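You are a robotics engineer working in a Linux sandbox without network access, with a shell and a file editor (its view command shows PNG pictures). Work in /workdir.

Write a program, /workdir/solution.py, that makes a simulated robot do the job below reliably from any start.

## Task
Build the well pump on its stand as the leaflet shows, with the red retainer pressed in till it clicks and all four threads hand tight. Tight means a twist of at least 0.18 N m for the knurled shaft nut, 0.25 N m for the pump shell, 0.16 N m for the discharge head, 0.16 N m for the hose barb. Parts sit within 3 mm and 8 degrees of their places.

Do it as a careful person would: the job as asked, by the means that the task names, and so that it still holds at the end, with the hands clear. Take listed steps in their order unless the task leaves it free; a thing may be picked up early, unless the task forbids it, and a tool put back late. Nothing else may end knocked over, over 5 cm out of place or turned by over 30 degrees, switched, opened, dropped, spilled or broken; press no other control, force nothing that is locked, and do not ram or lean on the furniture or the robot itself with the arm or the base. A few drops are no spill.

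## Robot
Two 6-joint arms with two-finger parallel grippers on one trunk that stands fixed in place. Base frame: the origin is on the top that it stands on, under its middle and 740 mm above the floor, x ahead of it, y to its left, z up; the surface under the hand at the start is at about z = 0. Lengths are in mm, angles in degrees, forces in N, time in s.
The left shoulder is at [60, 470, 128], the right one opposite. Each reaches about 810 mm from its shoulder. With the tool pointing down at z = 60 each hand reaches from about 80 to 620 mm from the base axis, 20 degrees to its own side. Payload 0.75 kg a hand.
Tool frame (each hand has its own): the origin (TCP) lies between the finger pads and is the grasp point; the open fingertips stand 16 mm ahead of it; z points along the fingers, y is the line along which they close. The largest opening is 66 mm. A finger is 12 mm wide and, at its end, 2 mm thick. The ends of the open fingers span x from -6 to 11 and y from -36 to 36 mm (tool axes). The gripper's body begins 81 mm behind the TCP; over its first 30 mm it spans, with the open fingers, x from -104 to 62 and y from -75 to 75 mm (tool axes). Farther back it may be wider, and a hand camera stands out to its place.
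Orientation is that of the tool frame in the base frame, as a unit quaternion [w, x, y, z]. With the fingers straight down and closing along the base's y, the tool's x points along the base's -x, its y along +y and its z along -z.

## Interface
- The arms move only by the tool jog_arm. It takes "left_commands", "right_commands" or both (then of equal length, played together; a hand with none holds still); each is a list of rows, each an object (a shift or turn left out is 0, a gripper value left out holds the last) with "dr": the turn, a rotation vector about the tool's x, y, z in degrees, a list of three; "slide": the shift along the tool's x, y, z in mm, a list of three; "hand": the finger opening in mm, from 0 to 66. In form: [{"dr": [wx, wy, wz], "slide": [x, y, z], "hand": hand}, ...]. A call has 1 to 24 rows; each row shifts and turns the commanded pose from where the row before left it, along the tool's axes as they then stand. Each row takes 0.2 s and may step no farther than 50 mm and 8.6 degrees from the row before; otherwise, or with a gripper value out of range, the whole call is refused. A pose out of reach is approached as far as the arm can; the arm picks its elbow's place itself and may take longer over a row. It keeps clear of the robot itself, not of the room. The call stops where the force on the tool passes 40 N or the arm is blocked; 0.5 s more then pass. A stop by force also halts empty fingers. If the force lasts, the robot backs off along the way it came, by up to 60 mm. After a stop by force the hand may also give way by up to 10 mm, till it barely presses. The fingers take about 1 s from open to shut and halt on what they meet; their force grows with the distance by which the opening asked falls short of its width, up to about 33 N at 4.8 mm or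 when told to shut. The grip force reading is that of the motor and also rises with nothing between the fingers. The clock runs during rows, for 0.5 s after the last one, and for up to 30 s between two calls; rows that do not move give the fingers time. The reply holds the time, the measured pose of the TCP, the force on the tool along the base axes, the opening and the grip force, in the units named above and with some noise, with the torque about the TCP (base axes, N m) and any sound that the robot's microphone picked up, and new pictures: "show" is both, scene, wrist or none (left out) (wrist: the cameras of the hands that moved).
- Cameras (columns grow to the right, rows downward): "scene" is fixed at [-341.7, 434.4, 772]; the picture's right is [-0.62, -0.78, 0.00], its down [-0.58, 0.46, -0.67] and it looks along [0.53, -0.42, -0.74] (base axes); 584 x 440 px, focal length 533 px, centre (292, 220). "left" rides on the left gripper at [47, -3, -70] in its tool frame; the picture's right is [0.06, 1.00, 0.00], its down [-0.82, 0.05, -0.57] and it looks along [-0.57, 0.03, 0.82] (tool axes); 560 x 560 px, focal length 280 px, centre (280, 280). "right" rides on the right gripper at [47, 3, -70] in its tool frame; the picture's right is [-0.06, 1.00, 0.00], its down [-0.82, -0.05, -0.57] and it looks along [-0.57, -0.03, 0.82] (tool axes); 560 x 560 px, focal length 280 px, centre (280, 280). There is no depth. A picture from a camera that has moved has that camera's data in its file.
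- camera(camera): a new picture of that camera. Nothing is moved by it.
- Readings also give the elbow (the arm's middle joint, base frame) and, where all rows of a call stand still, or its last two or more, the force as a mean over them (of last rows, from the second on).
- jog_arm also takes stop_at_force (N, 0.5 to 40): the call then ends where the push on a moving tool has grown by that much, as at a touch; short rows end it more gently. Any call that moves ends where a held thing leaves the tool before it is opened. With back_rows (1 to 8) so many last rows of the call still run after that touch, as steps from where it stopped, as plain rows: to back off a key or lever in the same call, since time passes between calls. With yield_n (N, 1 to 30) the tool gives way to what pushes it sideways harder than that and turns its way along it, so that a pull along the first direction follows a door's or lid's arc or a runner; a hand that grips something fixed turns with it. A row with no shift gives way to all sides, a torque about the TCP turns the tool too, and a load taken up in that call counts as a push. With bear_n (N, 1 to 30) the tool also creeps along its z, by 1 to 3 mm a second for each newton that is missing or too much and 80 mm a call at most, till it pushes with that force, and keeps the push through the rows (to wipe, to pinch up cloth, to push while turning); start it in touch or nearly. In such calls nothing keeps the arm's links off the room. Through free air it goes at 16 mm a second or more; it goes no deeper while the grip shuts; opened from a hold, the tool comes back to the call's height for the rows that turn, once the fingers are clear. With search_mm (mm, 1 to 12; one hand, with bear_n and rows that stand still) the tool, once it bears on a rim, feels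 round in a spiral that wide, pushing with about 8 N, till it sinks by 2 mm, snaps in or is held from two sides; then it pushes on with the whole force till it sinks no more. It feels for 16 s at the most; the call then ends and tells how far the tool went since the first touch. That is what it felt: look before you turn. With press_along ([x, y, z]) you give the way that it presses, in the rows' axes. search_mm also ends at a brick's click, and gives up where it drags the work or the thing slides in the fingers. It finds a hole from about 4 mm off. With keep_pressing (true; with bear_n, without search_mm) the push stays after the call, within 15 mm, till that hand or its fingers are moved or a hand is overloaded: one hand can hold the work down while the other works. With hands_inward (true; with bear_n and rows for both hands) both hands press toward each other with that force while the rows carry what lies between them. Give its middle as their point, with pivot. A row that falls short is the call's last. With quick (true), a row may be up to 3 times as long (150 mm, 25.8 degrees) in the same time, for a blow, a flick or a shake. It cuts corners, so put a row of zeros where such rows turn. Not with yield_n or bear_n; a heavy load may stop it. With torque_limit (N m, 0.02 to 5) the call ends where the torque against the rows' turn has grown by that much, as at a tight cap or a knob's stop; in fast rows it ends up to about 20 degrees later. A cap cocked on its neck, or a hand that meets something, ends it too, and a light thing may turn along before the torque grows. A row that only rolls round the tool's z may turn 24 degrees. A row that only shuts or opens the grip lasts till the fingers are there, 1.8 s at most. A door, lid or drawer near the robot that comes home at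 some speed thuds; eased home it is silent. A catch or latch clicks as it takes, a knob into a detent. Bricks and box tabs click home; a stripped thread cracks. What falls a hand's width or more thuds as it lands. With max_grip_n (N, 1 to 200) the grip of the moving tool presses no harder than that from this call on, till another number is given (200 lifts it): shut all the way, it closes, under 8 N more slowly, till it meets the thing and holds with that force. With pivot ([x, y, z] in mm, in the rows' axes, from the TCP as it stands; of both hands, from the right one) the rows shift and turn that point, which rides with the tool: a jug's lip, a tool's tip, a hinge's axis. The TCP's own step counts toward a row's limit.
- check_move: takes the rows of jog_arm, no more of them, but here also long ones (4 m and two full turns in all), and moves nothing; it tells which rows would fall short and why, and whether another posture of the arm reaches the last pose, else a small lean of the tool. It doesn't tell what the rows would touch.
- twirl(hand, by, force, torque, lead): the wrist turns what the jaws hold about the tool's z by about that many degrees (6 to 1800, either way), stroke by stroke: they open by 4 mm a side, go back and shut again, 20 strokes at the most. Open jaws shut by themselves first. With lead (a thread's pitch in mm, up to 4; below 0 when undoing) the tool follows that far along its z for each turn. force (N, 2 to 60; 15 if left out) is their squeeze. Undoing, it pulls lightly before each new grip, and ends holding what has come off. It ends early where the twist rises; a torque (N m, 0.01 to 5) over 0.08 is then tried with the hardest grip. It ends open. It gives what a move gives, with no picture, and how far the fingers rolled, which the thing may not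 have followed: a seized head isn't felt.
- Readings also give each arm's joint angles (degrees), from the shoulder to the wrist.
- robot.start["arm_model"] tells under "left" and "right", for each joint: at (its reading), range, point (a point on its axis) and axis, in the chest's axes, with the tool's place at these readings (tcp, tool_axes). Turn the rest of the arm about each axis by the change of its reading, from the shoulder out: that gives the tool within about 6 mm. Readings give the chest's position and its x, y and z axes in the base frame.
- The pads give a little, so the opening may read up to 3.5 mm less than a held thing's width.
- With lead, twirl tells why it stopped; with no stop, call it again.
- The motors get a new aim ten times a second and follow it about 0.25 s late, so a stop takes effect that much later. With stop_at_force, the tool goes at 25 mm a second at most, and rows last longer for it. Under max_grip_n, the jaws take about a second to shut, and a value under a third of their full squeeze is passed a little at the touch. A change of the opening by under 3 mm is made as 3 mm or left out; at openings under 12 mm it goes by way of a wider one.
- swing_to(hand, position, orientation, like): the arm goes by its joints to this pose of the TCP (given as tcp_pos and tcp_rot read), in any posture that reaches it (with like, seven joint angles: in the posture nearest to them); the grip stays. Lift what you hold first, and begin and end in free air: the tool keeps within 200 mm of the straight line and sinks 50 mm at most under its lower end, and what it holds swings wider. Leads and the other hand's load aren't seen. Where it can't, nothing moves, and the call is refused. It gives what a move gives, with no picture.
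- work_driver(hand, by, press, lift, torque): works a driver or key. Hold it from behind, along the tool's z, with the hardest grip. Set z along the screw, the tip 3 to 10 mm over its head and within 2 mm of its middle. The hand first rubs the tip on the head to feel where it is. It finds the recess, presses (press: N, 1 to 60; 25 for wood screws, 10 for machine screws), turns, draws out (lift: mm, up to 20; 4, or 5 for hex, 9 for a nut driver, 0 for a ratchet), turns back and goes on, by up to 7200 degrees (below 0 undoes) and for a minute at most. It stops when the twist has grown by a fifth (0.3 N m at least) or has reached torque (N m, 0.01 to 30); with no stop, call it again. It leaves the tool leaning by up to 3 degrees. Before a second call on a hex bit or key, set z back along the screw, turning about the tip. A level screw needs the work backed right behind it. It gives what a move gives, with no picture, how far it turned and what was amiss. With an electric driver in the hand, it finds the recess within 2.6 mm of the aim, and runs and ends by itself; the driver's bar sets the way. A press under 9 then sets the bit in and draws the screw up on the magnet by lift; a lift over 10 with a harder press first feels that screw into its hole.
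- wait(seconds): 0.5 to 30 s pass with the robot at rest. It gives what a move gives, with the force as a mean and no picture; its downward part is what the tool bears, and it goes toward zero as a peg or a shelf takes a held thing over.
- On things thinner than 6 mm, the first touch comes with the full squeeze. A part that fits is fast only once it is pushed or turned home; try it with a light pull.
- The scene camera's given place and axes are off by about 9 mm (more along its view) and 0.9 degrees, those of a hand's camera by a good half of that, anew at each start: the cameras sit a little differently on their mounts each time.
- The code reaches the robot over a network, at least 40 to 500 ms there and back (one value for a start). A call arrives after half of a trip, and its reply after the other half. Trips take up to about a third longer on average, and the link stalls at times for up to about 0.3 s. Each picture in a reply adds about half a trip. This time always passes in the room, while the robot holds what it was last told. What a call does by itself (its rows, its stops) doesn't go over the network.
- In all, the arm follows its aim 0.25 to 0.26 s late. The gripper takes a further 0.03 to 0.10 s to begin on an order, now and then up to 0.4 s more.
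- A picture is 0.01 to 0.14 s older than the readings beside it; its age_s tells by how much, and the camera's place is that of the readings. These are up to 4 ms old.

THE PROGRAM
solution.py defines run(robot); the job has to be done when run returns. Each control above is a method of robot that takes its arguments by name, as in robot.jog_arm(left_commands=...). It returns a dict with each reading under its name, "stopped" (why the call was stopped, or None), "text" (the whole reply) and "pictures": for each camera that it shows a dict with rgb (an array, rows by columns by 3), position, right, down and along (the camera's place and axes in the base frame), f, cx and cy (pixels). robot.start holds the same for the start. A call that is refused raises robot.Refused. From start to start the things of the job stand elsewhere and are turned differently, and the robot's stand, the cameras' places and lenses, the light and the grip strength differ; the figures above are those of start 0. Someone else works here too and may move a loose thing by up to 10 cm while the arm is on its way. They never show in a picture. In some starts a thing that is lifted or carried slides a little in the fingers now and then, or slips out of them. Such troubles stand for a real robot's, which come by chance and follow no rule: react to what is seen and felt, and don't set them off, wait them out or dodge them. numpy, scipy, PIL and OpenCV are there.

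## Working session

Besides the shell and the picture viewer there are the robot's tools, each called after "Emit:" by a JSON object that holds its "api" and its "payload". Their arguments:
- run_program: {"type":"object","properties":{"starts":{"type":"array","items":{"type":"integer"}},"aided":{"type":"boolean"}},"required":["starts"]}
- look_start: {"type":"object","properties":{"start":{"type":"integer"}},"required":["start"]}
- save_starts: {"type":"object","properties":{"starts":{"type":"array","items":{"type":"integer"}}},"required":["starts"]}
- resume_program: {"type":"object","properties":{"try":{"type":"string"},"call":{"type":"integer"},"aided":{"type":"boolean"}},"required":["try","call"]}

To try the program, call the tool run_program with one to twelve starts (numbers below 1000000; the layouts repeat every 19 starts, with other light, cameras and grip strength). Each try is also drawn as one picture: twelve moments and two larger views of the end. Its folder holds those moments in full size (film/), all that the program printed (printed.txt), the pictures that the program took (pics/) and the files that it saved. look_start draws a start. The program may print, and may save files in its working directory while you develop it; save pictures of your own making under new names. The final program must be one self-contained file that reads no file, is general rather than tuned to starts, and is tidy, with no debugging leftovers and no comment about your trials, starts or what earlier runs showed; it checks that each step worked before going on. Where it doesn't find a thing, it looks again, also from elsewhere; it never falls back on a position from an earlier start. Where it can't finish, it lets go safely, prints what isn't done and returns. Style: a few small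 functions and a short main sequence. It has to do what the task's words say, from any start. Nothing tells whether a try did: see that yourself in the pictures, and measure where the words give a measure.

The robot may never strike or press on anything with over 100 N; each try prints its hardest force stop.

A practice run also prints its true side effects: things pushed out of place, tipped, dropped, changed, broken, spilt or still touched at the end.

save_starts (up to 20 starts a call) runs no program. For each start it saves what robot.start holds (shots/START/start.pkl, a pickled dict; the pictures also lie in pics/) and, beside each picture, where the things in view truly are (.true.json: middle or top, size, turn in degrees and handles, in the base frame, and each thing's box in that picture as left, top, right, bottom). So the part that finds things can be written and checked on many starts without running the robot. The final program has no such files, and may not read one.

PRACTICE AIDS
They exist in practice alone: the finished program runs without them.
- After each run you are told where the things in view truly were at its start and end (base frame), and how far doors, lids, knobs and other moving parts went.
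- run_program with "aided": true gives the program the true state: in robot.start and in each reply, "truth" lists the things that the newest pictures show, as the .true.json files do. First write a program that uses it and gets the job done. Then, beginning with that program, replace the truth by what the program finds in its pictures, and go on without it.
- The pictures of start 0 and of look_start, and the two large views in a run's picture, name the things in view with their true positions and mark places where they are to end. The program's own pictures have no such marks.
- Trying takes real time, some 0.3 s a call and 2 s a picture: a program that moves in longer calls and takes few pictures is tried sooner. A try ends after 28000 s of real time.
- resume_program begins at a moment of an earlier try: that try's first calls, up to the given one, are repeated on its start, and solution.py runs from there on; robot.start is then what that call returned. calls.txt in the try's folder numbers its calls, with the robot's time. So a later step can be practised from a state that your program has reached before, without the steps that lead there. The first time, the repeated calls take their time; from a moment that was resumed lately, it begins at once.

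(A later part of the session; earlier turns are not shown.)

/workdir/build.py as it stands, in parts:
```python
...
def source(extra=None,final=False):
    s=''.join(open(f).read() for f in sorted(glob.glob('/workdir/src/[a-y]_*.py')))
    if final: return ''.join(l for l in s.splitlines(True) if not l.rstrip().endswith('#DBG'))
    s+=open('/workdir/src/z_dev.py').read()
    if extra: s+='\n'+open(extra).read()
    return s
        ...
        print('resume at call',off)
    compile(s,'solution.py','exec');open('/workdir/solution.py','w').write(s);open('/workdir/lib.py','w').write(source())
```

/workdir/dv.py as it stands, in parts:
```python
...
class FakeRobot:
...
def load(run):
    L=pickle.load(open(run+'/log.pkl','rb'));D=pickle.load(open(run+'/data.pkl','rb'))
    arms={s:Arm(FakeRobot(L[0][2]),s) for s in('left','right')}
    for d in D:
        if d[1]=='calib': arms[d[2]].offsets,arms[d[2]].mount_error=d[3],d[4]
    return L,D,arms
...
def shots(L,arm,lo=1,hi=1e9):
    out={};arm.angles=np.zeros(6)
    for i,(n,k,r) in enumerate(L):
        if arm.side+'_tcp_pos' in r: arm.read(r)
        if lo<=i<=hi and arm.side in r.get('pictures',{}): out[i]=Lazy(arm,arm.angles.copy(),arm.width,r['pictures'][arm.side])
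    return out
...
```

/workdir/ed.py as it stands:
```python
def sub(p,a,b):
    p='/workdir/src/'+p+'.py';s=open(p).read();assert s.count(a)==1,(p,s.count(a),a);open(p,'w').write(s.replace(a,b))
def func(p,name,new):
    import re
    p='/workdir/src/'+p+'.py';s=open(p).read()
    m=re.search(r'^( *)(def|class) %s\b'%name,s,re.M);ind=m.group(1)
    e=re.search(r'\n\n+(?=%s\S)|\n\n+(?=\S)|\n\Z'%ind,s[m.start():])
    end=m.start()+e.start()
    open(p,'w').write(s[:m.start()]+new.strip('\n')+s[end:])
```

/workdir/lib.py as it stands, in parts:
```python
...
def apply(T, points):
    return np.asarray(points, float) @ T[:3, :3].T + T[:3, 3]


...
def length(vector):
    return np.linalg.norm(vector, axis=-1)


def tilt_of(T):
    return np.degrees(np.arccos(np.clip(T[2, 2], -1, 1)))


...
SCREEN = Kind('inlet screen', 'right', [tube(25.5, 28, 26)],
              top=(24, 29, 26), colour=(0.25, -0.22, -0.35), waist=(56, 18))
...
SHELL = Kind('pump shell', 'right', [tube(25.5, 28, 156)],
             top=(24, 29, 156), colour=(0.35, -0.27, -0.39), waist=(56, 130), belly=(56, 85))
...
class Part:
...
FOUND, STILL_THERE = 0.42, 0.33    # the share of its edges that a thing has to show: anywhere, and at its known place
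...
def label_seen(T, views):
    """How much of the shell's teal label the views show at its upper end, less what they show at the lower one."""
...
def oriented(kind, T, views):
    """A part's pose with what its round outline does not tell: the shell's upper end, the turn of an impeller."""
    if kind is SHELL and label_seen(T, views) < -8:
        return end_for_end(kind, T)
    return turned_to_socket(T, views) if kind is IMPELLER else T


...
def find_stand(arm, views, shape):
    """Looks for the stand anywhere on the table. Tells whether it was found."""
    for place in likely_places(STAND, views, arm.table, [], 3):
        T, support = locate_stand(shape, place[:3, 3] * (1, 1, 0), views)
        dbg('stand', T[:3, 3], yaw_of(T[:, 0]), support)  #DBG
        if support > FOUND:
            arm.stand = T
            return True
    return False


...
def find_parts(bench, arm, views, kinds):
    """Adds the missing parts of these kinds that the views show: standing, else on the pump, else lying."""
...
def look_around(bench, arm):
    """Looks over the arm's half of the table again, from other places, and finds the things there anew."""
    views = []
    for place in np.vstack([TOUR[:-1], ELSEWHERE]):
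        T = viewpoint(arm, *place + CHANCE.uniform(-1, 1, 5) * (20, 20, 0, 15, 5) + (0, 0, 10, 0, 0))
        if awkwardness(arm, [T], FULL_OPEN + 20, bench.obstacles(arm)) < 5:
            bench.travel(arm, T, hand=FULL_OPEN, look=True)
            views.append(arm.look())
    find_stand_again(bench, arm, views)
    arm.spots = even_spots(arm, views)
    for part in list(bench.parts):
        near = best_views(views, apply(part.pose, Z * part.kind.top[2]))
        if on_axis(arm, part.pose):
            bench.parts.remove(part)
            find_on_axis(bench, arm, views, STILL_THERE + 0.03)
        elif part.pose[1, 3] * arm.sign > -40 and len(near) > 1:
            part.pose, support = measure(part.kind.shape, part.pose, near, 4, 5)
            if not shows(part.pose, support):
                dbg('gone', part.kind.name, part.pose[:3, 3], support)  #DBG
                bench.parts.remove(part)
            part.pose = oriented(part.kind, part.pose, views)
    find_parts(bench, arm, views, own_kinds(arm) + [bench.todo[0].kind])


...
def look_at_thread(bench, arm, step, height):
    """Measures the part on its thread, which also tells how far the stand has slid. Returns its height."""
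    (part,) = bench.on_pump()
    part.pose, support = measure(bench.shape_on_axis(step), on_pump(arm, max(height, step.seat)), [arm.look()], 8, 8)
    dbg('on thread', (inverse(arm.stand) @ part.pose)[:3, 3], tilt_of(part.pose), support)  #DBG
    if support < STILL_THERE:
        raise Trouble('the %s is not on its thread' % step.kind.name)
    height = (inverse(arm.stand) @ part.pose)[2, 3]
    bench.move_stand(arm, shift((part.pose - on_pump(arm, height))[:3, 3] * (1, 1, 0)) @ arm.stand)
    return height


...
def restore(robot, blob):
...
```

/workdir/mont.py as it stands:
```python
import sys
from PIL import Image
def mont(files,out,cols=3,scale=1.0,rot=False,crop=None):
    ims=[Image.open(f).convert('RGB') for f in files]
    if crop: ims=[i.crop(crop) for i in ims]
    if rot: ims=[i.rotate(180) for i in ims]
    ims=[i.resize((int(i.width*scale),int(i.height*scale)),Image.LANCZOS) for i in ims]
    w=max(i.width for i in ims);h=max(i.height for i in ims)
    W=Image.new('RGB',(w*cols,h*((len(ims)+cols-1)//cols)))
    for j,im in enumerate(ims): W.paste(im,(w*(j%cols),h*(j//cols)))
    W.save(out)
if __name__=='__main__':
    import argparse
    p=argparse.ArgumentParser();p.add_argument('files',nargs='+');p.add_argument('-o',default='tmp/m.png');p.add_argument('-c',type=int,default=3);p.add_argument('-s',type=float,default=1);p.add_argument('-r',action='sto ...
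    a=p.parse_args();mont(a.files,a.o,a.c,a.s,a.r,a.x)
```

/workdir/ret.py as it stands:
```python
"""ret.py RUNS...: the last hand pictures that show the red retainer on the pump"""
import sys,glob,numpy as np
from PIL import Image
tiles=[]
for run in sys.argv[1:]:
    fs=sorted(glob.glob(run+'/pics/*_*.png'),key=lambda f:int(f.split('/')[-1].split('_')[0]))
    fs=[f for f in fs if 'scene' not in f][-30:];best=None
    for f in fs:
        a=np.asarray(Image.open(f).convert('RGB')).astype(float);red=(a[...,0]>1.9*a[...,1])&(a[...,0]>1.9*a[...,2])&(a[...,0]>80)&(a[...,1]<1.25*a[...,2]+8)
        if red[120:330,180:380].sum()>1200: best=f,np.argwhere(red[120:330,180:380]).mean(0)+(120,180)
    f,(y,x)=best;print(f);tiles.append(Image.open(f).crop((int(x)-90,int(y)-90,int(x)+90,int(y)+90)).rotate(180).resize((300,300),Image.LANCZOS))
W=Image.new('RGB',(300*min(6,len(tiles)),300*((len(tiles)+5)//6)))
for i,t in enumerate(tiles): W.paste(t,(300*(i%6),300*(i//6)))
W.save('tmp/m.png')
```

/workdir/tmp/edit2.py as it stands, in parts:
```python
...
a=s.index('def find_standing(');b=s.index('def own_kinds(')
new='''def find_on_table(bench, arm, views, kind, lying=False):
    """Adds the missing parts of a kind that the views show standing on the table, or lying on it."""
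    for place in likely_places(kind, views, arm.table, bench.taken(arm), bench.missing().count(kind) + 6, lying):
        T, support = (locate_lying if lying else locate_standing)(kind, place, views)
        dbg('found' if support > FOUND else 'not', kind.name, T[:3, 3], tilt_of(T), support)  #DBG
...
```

View /workdir/tmp/m.png

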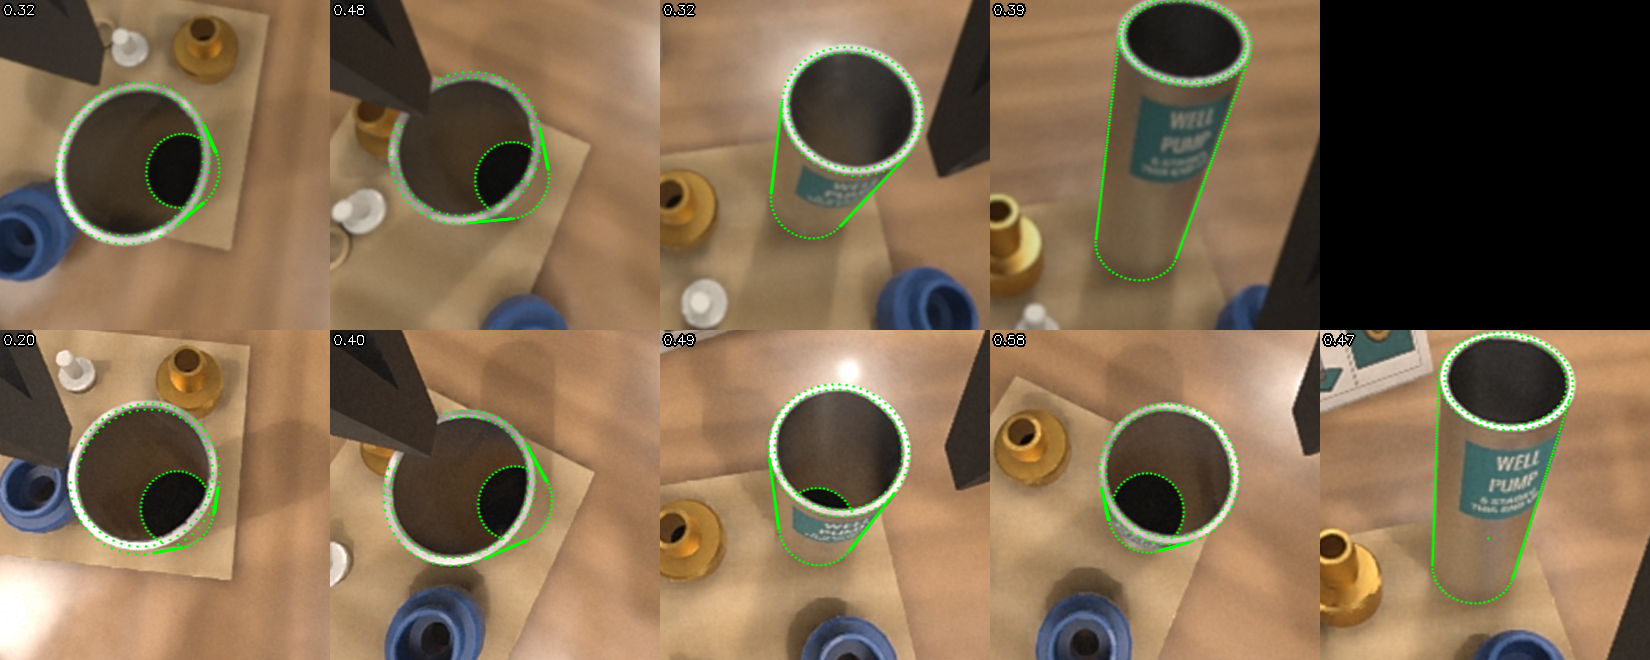

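```bash
cd /workdir; python - <<'E'
import sys;sys.path.insert(0,'/workdir')
from ed import *
func('f_find','shows','''
def shows(kind, T, support):
    """Whether a loose part can be at T and shows enough of its edges. The shiny shell and what lies show fewer."""
    least = STILL_THERE + 0.03 if kind is SHELL or 45 < tilt_of(T) < 150 else FOUND
    return support > least and apply(T, kind.shape.hull)[:, 2].min() > -8
''')
sub('i_hand','if not shows(part.pose, support):','if not shows(part.kind, T, support):')
sub('h_bench','if not shows(part.pose, support):','if support < STILL_THERE:')
sub('h_bench','''        if support > FOUND:
            bench.parts.append(Part(kind, oriented(kind, T, views)))
''','''        labelled = kind is SHELL and not lying and label_seen(T, views) > 200
        if shows(kind, T, support) and (support > FOUND or labelled):
            bench.parts.append(Part(kind, oriented(kind, T, views)))
''')
import build
open('/workdir/lib.py','w').write(build.source())
E
cat > t23.py <<'E'
"""shell search in surveys and look-arounds"""
from dv import *
np.set_printoptions(precision=0,suppress=True,linewidth=200)
for job in sys.argv[1:]:
    run,*rng=job.split(':');run='runs/'+run
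    L=pickle.load(open(run+'/log.pkl','rb'));D=pickle.load(open(run+'/data.pkl','rb'))
    st=[d for d in D if d[1]=='state'][0];b=restore(FakeRobot(L[0][2]),st[3]);arm=b.arms[0];old=[p for p in b.parts if p.kind is SHELL][0];b.parts.remove(old);out=[]
    b.parts=[p for p in b.parts if p.kind is not SCREEN]
    lib.dbg=lambda *a:out.append('%.2f'%a[-1]) if a[0] in('not','found') else out.append('L%d'%a[1]) if a[0]=='label' else None
    sh=shots(L,arm,*(map(int,rng) if rng else (1,st[0])));views=[sh[i]() for i in sorted(sh)[:13 if rng else 10]]
    find_parts(b,arm,views,[SHELL]);p=b.parts[-1]
    print(job,'tilt %.0f'%tilt_of(old.pose),'err %.1f'%length(apply(p.pose,Z*78)-apply(old.pose,Z*78)),*out,flush=True);del L,sh,views
E
(./py t23.py 054_start97:671:683 054_start95:580:593 054_start95:697:710 041_start{39,44,49,50,56} 039_start31 054_start97 > tmp/c1.txt 2>&1 &); ./py t23.py 046_start{58,63} 040_start{20,30,37} 041_start{38,40,41,42,43,45} > tmp/c2.txt 2>&1; sleep 10; cat tmp/c1.txt tmp/c2.txt
```

```text
054_start97:671:683 tilt 0 err 0.9 0.36 L375 L375
054_start95:580:593 tilt 0 err 0.7 0.40 L577 L577
054_start95:697:710 tilt 0 err 1.3 0.39 L622 L622
041_start39 tilt 90 err 0.1 0.17 L0 0.10 L102 0.33 L0 0.10 L0 0.14 L217 0.16 L24 0.67 L-307
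041_start44 tilt 95 err 0.1 0.22 L0 0.23 L8 0.66 L219
041_start49 tilt 89 err 0.1 0.17 L0 0.20 L0 0.12 L0 0.21 L0 0.69 L-66
041_start50 tilt 90 err 0.0 0.20 L10 0.18 L0 0.15 L510 0.72 L-164
041_start56 tilt 90 err 0.0 0.22 L0 0.21 L91 0.18 L0 0.00 L0 0.22 L0 0.17 L156 0.76 L190
039_start31 tilt 90 err 0.0 0.20 L9 0.21 L0 0.23 L0 0.67 L-205
054_start97 tilt 0 err 0.0 0.47 L390 L390
046_start58 tilt 90 err 0.1 0.15 L0 0.24 L53 0.19 L0 0.13 L187 0.16 L0 0.80 L414
046_start63 tilt 95 err 0.2 0.20 L0 0.24 L8 0.56 L-209
040_start20 tilt 89 err 0.0 0.17 L0 0.25 L-88 0.13 L0 0.09 L213 0.16 L-215 0.22 L115 0.62 L332
040_start30 tilt 89 err 0.0 0.19 L0 0.18 L0 0.12 L0 0.70 L-59
040_start37 tilt 90 err 0.0 0.22 L0 0.21 L153 0.18 L0 0.14 L193 0.00 L0 0.15 L0 0.71 L-185
041_start38 tilt 0 err 0.0 0.58 L524 L524
041_start40 tilt 0 err 0.0 0.57 L412 L412
041_start41 tilt 0 err 0.1 0.53 L502 L502
041_start42 tilt 0 err 0.4 0.52 L432 L432
041_start43 tilt 1 err 0.1 0.59 L434 L434
041_start45 tilt 0 err 0.1 0.45 L465 L465
```

```bash
cd /workdir; python build.py final; awk 'length>120' solution.py; python lint.py; grep -n "dbg\|DBG\|checkpoint\|open(" solution.py; python -c "import solution"; cp solution.py bak/final_055.py; rm -rf bak/src_055; cp -r src bak/src_055; diff bak/final_051.py solution.py
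```

```text
long route 29
unused local outline eye
undefined set()
704,706c704,707
< def shows(T, support):
<     """Whether a loose part that is expected at T shows enough of its edges. One that lies shows fewer."""
<     return support > (STILL_THERE + 0.03 if 45 < tilt_of(T) < 150 else FOUND)
---
> def shows(kind, T, support):
>     """Whether a loose part can be at T and shows enough of its edges. The shiny shell and what lies show fewer."""
>     least = STILL_THERE + 0.03 if kind is SHELL or 45 < tilt_of(T) < 150 else FOUND
>     return support > least and apply(T, kind.shape.hull)[:, 2].min() > -8
1063c1064
< def find_stand(bench, arm, views):
---
> def find_stand(arm, views, shape):
1066c1067
<         T, support = locate_stand(bench.pump, place[:3, 3] * (1, 1, 0), views)
---
>         T, support = locate_stand(shape, place[:3, 3] * (1, 1, 0), views)
1073c1074
< def look_at_stand(bench, arm, views):
---
> def look_at_stand(bench, arm, views, shape=None):
1075,1076c1076,1078
<     close, wide = (refine(bench.pump, T, views, [2, 2, 0, 0.5, 0.5, 1])
<                    for T in (arm.stand, search(bench.pump, arm.stand, views, [6, 6, 0, 0, 0, 8], count=800)))
---
>     shape = shape or bench.pump
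>     close, wide = (refine(shape, T, views, [2, 2, 0, 0.5, 0.5, 1])
>                    for T in (arm.stand, search(shape, arm.stand, views, [6, 6, 0, 0, 0, 8], count=800)))
1082a1085,1094
> def find_stand_again(bench, arm, views):
>     """Finds the stand where it was, or else anywhere. The next part may be on it already and hide the others."""
>     shapes, near = (bench.pump, pump_shape(bench.done + bench.todo[:1])), best_views(views, on_pump(arm, 60)[:3, 3])
>     if not any(look_at_stand(bench, arm, near, shape) for shape in shapes):
>         if not any(find_stand(arm, views, shape) for shape in shapes):
>             raise Trouble('the stand is not to be seen')
>         for each in bench.arms:
>             each.stand = arm.stand
> 
> 
1087c1099,1100
<         if support > FOUND:
---
>         labelled = kind is SHELL and not lying and label_seen(T, views) > 200
>         if shows(kind, T, support) and (support > FOUND or labelled):
1131c1144
<             if find_stand(bench, arm, views):
---
>             if find_stand(arm, views, bench.pump):
1157,1161c1170
<     if not look_at_stand(bench, arm, best_views(views, on_pump(arm, 60)[:3, 3])):
<         if not find_stand(bench, arm, views):
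<             raise Trouble('the stand is not to be seen')
<         for each in bench.arms:
<             each.stand = arm.stand
---
>     find_stand_again(bench, arm, views)
1170c1179
<             if not shows(part.pose, support):
---
>             if support < STILL_THERE:
1231c1240
<     if not shows(part.pose, support):
---
>     if not shows(part.kind, T, support):
1577c1586,1587
<     bench.travel(arm, round_part(arm, step, height + 12), hand=opening_for(step.kind), look=True)
---
>     above = step.kind.top[2] - step.kind.waist[1] + 8    # the fingertips stay over its rim till they are set right
>     bench.travel(arm, round_part(arm, step, height + above), hand=opening_for(step.kind), look=True)
1578a1589
>     arm.trim(round_part(arm, step, height + above), PADS * Z, (2, 2, 5))
```

```bash
cd /workdir && cmp solution.py bak/final_055.py && wc solution.py && python lint.py
```

```text
 1676 10623 81038 solution.py
long route 29
unused local outline eye
undefined set()
```

```bash
cd /workdir && cmp solution.py bak/final_055.py && ls runs | tail -8
```

```text
052_start105
052_start108
052_start109
052_start110
052_start111
054_start103
054_start95
054_start97
```

Emit:
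{"api": "run_program", "payload": {"starts": [112,116,121,115,122,119]}}

```text
start 112: the program ran to its end; ended at 1506 s after 828 calls; force stops 1, the hardest at 43 N; side effects: none; picture: runs/055_start112/film.png
truly, at the start (base frame, mm): pump stand middle [158.0, -40.0, 93.0], turned -82.0 degrees; impeller middle [82.0, 328.0, 18.0], turned 110.0 degrees; diffuser middle [265.0, 292.0, 19.0], turned 13.0 degrees; impeller middle [97.0, 215.0, 18.0], turned -90.0 degrees; diffuser middle [247.0, 215.0, 19.0], turned -90.0 degrees; impeller middle [82.0, 140.0, 18.0], turned -126.0 degrees; diffuser middle [263.0, 126.0, 19.0], turned -151.0 degrees; impeller middle [23.0, 297.0, 18.0], turned -90.0 degrees; diffuser middle [173.0, 297.0, 19.0], turned -90.0 degrees; impeller middle [23.0, 215.0, 18.0], turned -90.0 degrees; diffuser middle [176.0, 189.0, 19.0], turned -84.0 degrees; inlet screen middle [10.0, -176.0, 21.0], turned 123.0 degrees; bearing sleeve middle [143.0, 109.0, 14.0], turned 163.0 degrees; valve poppet middle [132.0, -175.0, 29.0], turned -90.0 degrees; knurled shaft nut middle [23.0, 133.0, 14.0], turned -90.0 degrees; pump shell middle [222.0, -265.0, 86.0], turned -90.0 degrees
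truly, at the end (base frame, mm): pump stand middle [159.0, -41.0, 93.0], turned -82.0 degrees; impeller middle [159.0, -41.0, 150.0], turned -84.0 degrees; diffuser middle [159.0, -41.0, 128.0], turned -154.0 degrees; diffuser middle [159.0, -41.0, 108.0], turned 119.0 degrees; diffuser middle [159.0, -41.0, 68.0], turned 37.0 degrees; diffuser middle [159.0, -41.0, 148.0], turned 115.0 degrees; diffuser middle [159.0, -40.0, 88.0], turned 179.0 degrees; inlet screen middle [159.0, -41.0, 31.0], turned -80.0 degrees; bearing sleeve middle [159.0, -41.0, 166.0], turned 120.0 degrees; valve poppet middle [159.0, -40.0, 225.0], turned -137.0 degrees; knurled shaft nut middle [159.0, -41.0, 178.0], turned -80.0 degrees; pump shell middle [159.0, -41.0, 122.0], turned -72.0 degrees; discharge head middle [159.0, -41.0, 211.0], turned -89.0 degrees; valve retainer middle [159.0, -41.0, 233.0], turned 100.0 degrees; hose barb middle [159.0, -41.0, 249.0], turned -68.0 degrees; stage board middle [135.0, 215.0, 4.0], turned -90.0 degrees
Trying again: the impeller slipped out of the fingers
The shaft nut took a twist of 0.43 N m.
The pump shell took a twist of 0.61 N m.
The discharge head took a twist of 0.47 N m.
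The hose barb took a twist of 0.34 N m.
The pump is built.

start 116: the program ran to its end; ended at 1758 s after 866 calls; force stops 1, the hardest at 40 N; side effects: none; picture: runs/055_start116/film.png
truly, at the start (base frame, mm): pump stand middle [186.0, -30.0, 93.0], turned -158.0 degrees; impeller middle [87.0, 317.0, 18.0], turned 131.0 degrees; diffuser middle [271.0, 321.0, 19.0], turned -152.0 degrees; impeller middle [96.0, 216.0, 18.0], turned -91.0 degrees; diffuser middle [246.0, 214.0, 19.0], turned -91.0 degrees; impeller middle [95.0, 134.0, 18.0], turned -91.0 degrees; diffuser middle [237.0, 110.0, 19.0], turned 146.0 degrees; impeller middle [22.0, 325.0, 18.0], turned -89.0 degrees; diffuser middle [163.0, 308.0, 19.0], turned -2.0 degrees; impeller middle [22.0, 216.0, 18.0], turned -91.0 degrees; diffuser middle [183.0, 236.0, 19.0], turned 178.0 degrees; inlet screen middle [-20.0, -186.0, 18.0], turned -105.0 degrees; bearing sleeve middle [148.0, 148.0, 14.0], turned 105.0 degrees; valve poppet middle [165.0, -190.0, 29.0], turned 139.0 degrees; knurled shaft nut middle [43.0, 126.0, 14.0], turned 37.0 degrees; pump shell middle [225.0, -270.0, 86.0], turned -90.0 degrees
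truly, at the end (base frame, mm): pump stand middle [185.0, -29.0, 93.0], turned -160.0 degrees; diffuser middle [185.0, -29.0, 108.0], turned 37.0 degrees; diffuser middle [185.0, -29.0, 88.0], turned 0.0 degrees; diffuser middle [185.0, -29.0, 68.0], turned -13.0 degrees; impeller middle [185.0, -29.0, 150.0], turned 79.0 degrees; diffuser middle [185.0, -29.0, 148.0], turned -170.0 degrees; diffuser middle [185.0, -29.0, 128.0], turned -170.0 degrees; inlet screen middle [184.0, -28.0, 31.0], turned -126.0 degrees; bearing sleeve middle [185.0, -29.0, 166.0], turned 124.0 degrees; valve poppet middle [185.0, -28.0, 225.0], turned 166.0 degrees; knurled shaft nut middle [185.0, -29.0, 178.0], turned 12.0 degrees; pump shell middle [185.0, -29.0, 122.0], turned -80.0 degrees; discharge head middle [185.0, -29.0, 211.0], turned -87.0 degrees; hose barb middle [185.0, -29.0, 249.0], turned -67.0 degrees; stage board middle [134.0, 215.0, 4.0], turned -91.0 degrees; casing board middle [135.0, -225.0, 7.0], turned -90.0 degrees
Trying again: the impeller is not home
Trying again: the impeller is not home
The shaft nut took a twist of 0.42 N m.
The pump shell took a twist of 0.61 N m.
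The discharge head took a twist of 0.37 N m.
The hose barb took a twist of 0.62 N m.
The pump is built.

start 121: the program ran to its end; ended at 2277 s after 1132 calls; force stops 0; side effects: none; picture: runs/055_start121/film.png
truly, at the start (base frame, mm): pump stand middle [144.0, -29.0, 93.0], turned 159.0 degrees; impeller middle [86.0, 272.0, 18.0], turned 169.0 degrees; diffuser middle [293.0, 350.0, 15.0], turned 59.0 degrees; impeller middle [97.0, 215.0, 18.0], turned -90.0 degrees; diffuser middle [247.0, 215.0, 19.0], turned -90.0 degrees; impeller middle [113.0, 109.0, 18.0], turned 17.0 degrees; diffuser middle [263.0, 151.0, 19.0], turned 83.0 degrees; impeller middle [23.0, 297.0, 18.0], turned -90.0 degrees; diffuser middle [173.0, 297.0, 19.0], turned -90.0 degrees; impeller middle [23.0, 215.0, 18.0], turned -90.0 degrees; diffuser middle [181.0, 211.0, 19.0], turned -11.0 degrees; inlet screen middle [-26.0, -198.0, 17.0], turned -69.0 degrees; bearing sleeve middle [164.0, 118.0, 14.0], turned -69.0 degrees; valve poppet middle [148.0, -204.0, 29.0], turned 139.0 degrees; knurled shaft nut middle [23.0, 133.0, 14.0], turned -90.0 degrees; pump shell middle [225.0, -270.0, 86.0], turned -90.0 degrees
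truly, at the end (base frame, mm): pump stand middle [144.0, -30.0, 93.0], turned 158.0 degrees; diffuser middle [145.0, -30.0, 68.0], turned -150.0 degrees; diffuser middle [145.0, -29.0, 128.0], turned -111.0 degrees; diffuser middle [145.0, -30.0, 108.0], turned 90.0 degrees; impeller middle [145.0, -29.0, 150.0], turned -84.0 degrees; diffuser middle [145.0, -29.0, 148.0], turned 126.0 degrees; diffuser middle [145.0, -30.0, 88.0], turned -120.0 degrees; inlet screen middle [144.0, -29.0, 31.0], turned -74.0 degrees; valve poppet middle [144.0, -30.0, 225.0], turned 125.0 degrees; knurled shaft nut middle [144.0, -30.0, 178.0], turned -125.0 degrees; pump shell middle [144.0, -30.0, 122.0], turned -149.0 degrees; discharge head middle [144.0, -30.0, 211.0], turned 149.0 degrees; hose barb middle [144.0, -30.0, 249.0], turned -140.0 degrees; casing board middle [135.0, -225.0, 7.0], turned -90.0 degrees; stage board middle [135.0, 215.0, 4.0], turned -90.0 degrees; well pump leaflet middle [452.0, -77.0, 133.0], turned -101.0 degrees
Trying again: the diffuser is not where it was
Trying again: the impeller has turned in the fingers
The shaft nut took a twist of 0.43 N m.
Trying again: the pump shell does not go on
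Trying again: the pump shell does not go on
The pump shell took a twist of 0.75 N m.
The discharge head took a twist of 0.80 N m.
Trying again: the hose barb slipped out of the fingers
The hose barb took a twist of 0.76 N m.
The pump is built.

start 115: the program ran to its end; ended at 1767 s after 889 calls; force stops 1, the hardest at 42 N; side effects: none; picture: runs/055_start115/film.png
truly, at the start (base frame, mm): pump stand middle [156.0, -13.0, 93.0], turned 154.0 degrees; impeller middle [111.0, 324.0, 18.0], turned 97.0 degrees; diffuser middle [238.0, 358.0, 16.0], turned 87.0 degrees; impeller middle [102.0, 207.0, 18.0], turned -50.0 degrees; diffuser middle [247.0, 215.0, 19.0], turned -90.0 degrees; impeller middle [97.0, 133.0, 18.0], turned -90.0 degrees; diffuser middle [247.0, 133.0, 19.0], turned -90.0 degrees; impeller middle [23.0, 297.0, 18.0], turned -90.0 degrees; diffuser middle [173.0, 297.0, 19.0], turned -90.0 degrees; impeller middle [23.0, 215.0, 18.0], turned -90.0 degrees; diffuser middle [173.0, 215.0, 19.0], turned -90.0 degrees; inlet screen middle [44.0, -171.0, 21.0], turned -92.0 degrees; bearing sleeve middle [141.0, 117.0, 14.0], turned 11.0 degrees; knurled shaft nut middle [-2.0, 164.0, 14.0], turned -159.0 degrees; pump shell middle [199.0, -348.0, 28.0], turned 2.0 degrees; discharge head middle [132.0, -263.0, 29.0], turned -92.0 degrees
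truly, at the end (base frame, mm): pump stand middle [156.0, -13.0, 93.0], turned 154.0 degrees; impeller middle [156.0, -13.0, 150.0], turned -29.0 degrees; diffuser middle [156.0, -14.0, 148.0], turned 101.0 degrees; diffuser middle [156.0, -14.0, 108.0], turned 124.0 degrees; diffuser middle [156.0, -14.0, 68.0], turned 75.0 degrees; diffuser middle [156.0, -14.0, 128.0], turned 116.0 degrees; diffuser middle [156.0, -14.0, 88.0], turned 175.0 degrees; inlet screen middle [156.0, -14.0, 31.0], turned 51.0 degrees; valve poppet middle [156.0, -13.0, 225.0], turned -67.0 degrees; knurled shaft nut middle [156.0, -13.0, 178.0], turned 168.0 degrees; pump shell middle [156.0, -13.0, 122.0], turned -45.0 degrees; discharge head middle [156.0, -13.0, 211.0], turned -92.0 degrees; hose barb middle [156.0, -13.0, 249.0], turned -73.0 degrees; casing board middle [133.0, -218.0, 7.0], turned -92.0 degrees; stage board middle [135.0, 215.0, 4.0], turned -90.0 degrees; well pump leaflet middle [451.0, -77.0, 133.0], turned -81.0 degrees
Trying again: the shaft nut is not where it was
The shaft nut took a twist of 0.47 N m.
The pump shell took a twist of 0.34 N m.
The pump shell took a twist of 0.43 N m.
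The discharge head took a twist of 0.32 N m.
The discharge head took a twist of 0.37 N m.
The hose barb took a twist of 0.39 N m.
The pump is built.

start 122: the program ran to its end; ended at 1497 s after 832 calls; force stops 0; side effects: none; picture: runs/055_start122/film.png
truly, at the start (base frame, mm): pump stand middle [177.0, -25.0, 93.0], turned 177.0 degrees; impeller middle [86.0, 277.0, 18.0], turned -103.0 degrees; diffuser middle [247.0, 336.0, 19.0], turned -178.0 degrees; impeller middle [93.0, 204.0, 18.0], turned -121.0 degrees; diffuser middle [247.0, 215.0, 19.0], turned -90.0 degrees; impeller middle [115.0, 111.0, 18.0], turned -135.0 degrees; diffuser middle [247.0, 105.0, 19.0], turned -106.0 degrees; impeller middle [23.0, 297.0, 18.0], turned -90.0 degrees; diffuser middle [172.0, 331.0, 19.0], turned 171.0 degrees; impeller middle [23.0, 215.0, 18.0], turned -90.0 degrees; diffuser middle [173.0, 215.0, 19.0], turned -90.0 degrees; inlet screen middle [67.0, -215.0, 21.0], turned -84.0 degrees; bearing sleeve middle [173.0, 133.0, 14.0], turned -90.0 degrees; valve poppet middle [148.0, -206.0, 29.0], turned -10.0 degrees; knurled shaft nut middle [23.0, 133.0, 14.0], turned -90.0 degrees; pump shell middle [225.0, -270.0, 86.0], turned -90.0 degrees
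truly, at the end (base frame, mm): pump stand middle [177.0, -26.0, 93.0], turned 176.0 degrees; diffuser middle [178.0, -26.0, 128.0], turned 129.0 degrees; diffuser middle [177.0, -26.0, 108.0], turned 135.0 degrees; diffuser middle [177.0, -26.0, 68.0], turned 120.0 degrees; diffuser middle [178.0, -26.0, 148.0], turned 20.0 degrees; diffuser middle [177.0, -26.0, 88.0], turned 155.0 degrees; inlet screen middle [178.0, -26.0, 31.0], turned 80.0 degrees; valve poppet middle [177.0, -26.0, 225.0], turned -7.0 degrees; knurled shaft nut middle [177.0, -26.0, 178.0], turned -120.0 degrees; pump shell middle [177.0, -26.0, 122.0], turned -75.0 degrees; discharge head middle [177.0, -26.0, 211.0], turned 42.0 degrees; hose barb middle [177.0, -26.0, 249.0], turned -154.0 degrees; casing board middle [135.0, -225.0, 7.0], turned -90.0 degrees; stage board middle [135.0, 215.0, 4.0], turned -90.0 degrees; well pump leaflet middle [410.0, 46.0, 133.0], turned -90.0 degrees
The shaft nut took a twist of 0.50 N m.
The pump shell took a twist of 0.42 N m.
The discharge head took a twist of 0.65 N m.
Trying again: the valve poppet has turned in the fingers
The hose barb took a twist of 0.37 N m.
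The pump is built.

start 119: the program ran to its end; ended at 1668 s after 869 calls; force stops 0; side effects: none; picture: runs/055_start119/film.png
truly, at the start (base frame, mm): pump stand middle [154.0, -28.0, 93.0], turned -69.0 degrees; impeller middle [105.0, 270.0, 18.0], turned -133.0 degrees; diffuser middle [247.0, 297.0, 19.0], turned -90.0 degrees; impeller middle [92.0, 201.0, 18.0], turned -61.0 degrees; diffuser middle [247.0, 215.0, 19.0], turned -90.0 degrees; impeller middle [97.0, 133.0, 18.0], turned -90.0 degrees; diffuser middle [360.0, 230.0, 11.0], turned 115.0 degrees; impeller middle [40.0, 285.0, 18.0], turned 1.0 degrees; diffuser middle [173.0, 297.0, 19.0], turned -90.0 degrees; impeller middle [23.0, 215.0, 18.0], turned -90.0 degrees; diffuser middle [173.0, 215.0, 19.0], turned -90.0 degrees; inlet screen middle [-16.0, -159.0, 18.0], turned -180.0 degrees; bearing sleeve middle [211.0, 149.0, 14.0], turned -51.0 degrees; valve poppet middle [135.0, -180.0, 29.0], turned -90.0 degrees; knurled shaft nut middle [-14.0, 151.0, 14.0], turned 101.0 degrees; pump shell middle [225.0, -270.0, 86.0], turned -90.0 degrees
truly, at the end (base frame, mm): pump stand middle [152.0, -27.0, 93.0], turned -72.0 degrees; diffuser middle [152.0, -27.0, 68.0], turned -99.0 degrees; diffuser middle [152.0, -27.0, 108.0], turned 0.0 degrees; diffuser middle [152.0, -27.0, 88.0], turned -177.0 degrees; diffuser middle [152.0, -27.0, 148.0], turned 111.0 degrees; diffuser middle [152.0, -27.0, 128.0], turned -99.0 degrees; inlet screen middle [152.0, -26.0, 31.0], turned 158.0 degrees; valve poppet middle [152.0, -26.0, 225.0], turned -49.0 degrees; knurled shaft nut middle [152.0, -27.0, 178.0], turned 39.0 degrees; pump shell middle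 [152.0, -27.0, 122.0], turned -65.0 degrees; discharge head middle [152.0, -27.0, 211.0], turned -142.0 degrees; hose barb middle [152.0, -27.0, 249.0], turned -69.0 degrees; casing board middle [135.0, -226.0, 7.0], turned -90.0 degrees; stage board middle [135.0, 215.0, 4.0], turned -90.0 degrees; well pump leaflet middle [452.0, -78.0, 133.0], turned -80.0 degrees
The shaft nut took a twist of 0.42 N m.
The pump shell took a twist of 0.68 N m.
The discharge head took a twist of 0.37 N m.
The hose barb took a twist of 0.64 N m.
The pump is built.
```

```bash
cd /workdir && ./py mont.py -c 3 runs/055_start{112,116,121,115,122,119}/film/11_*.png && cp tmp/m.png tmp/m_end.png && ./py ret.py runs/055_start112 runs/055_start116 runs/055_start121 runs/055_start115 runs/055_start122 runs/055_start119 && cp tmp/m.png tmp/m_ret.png
```

```text
runs/055_start112/pics/801_right.png
runs/055_start116/pics/857_right.png
runs/055_start121/pics/1092_right.png
runs/055_start115/pics/864_right.png
runs/055_start122/pics/828_right.png
runs/055_start119/pics/853_right.png
```

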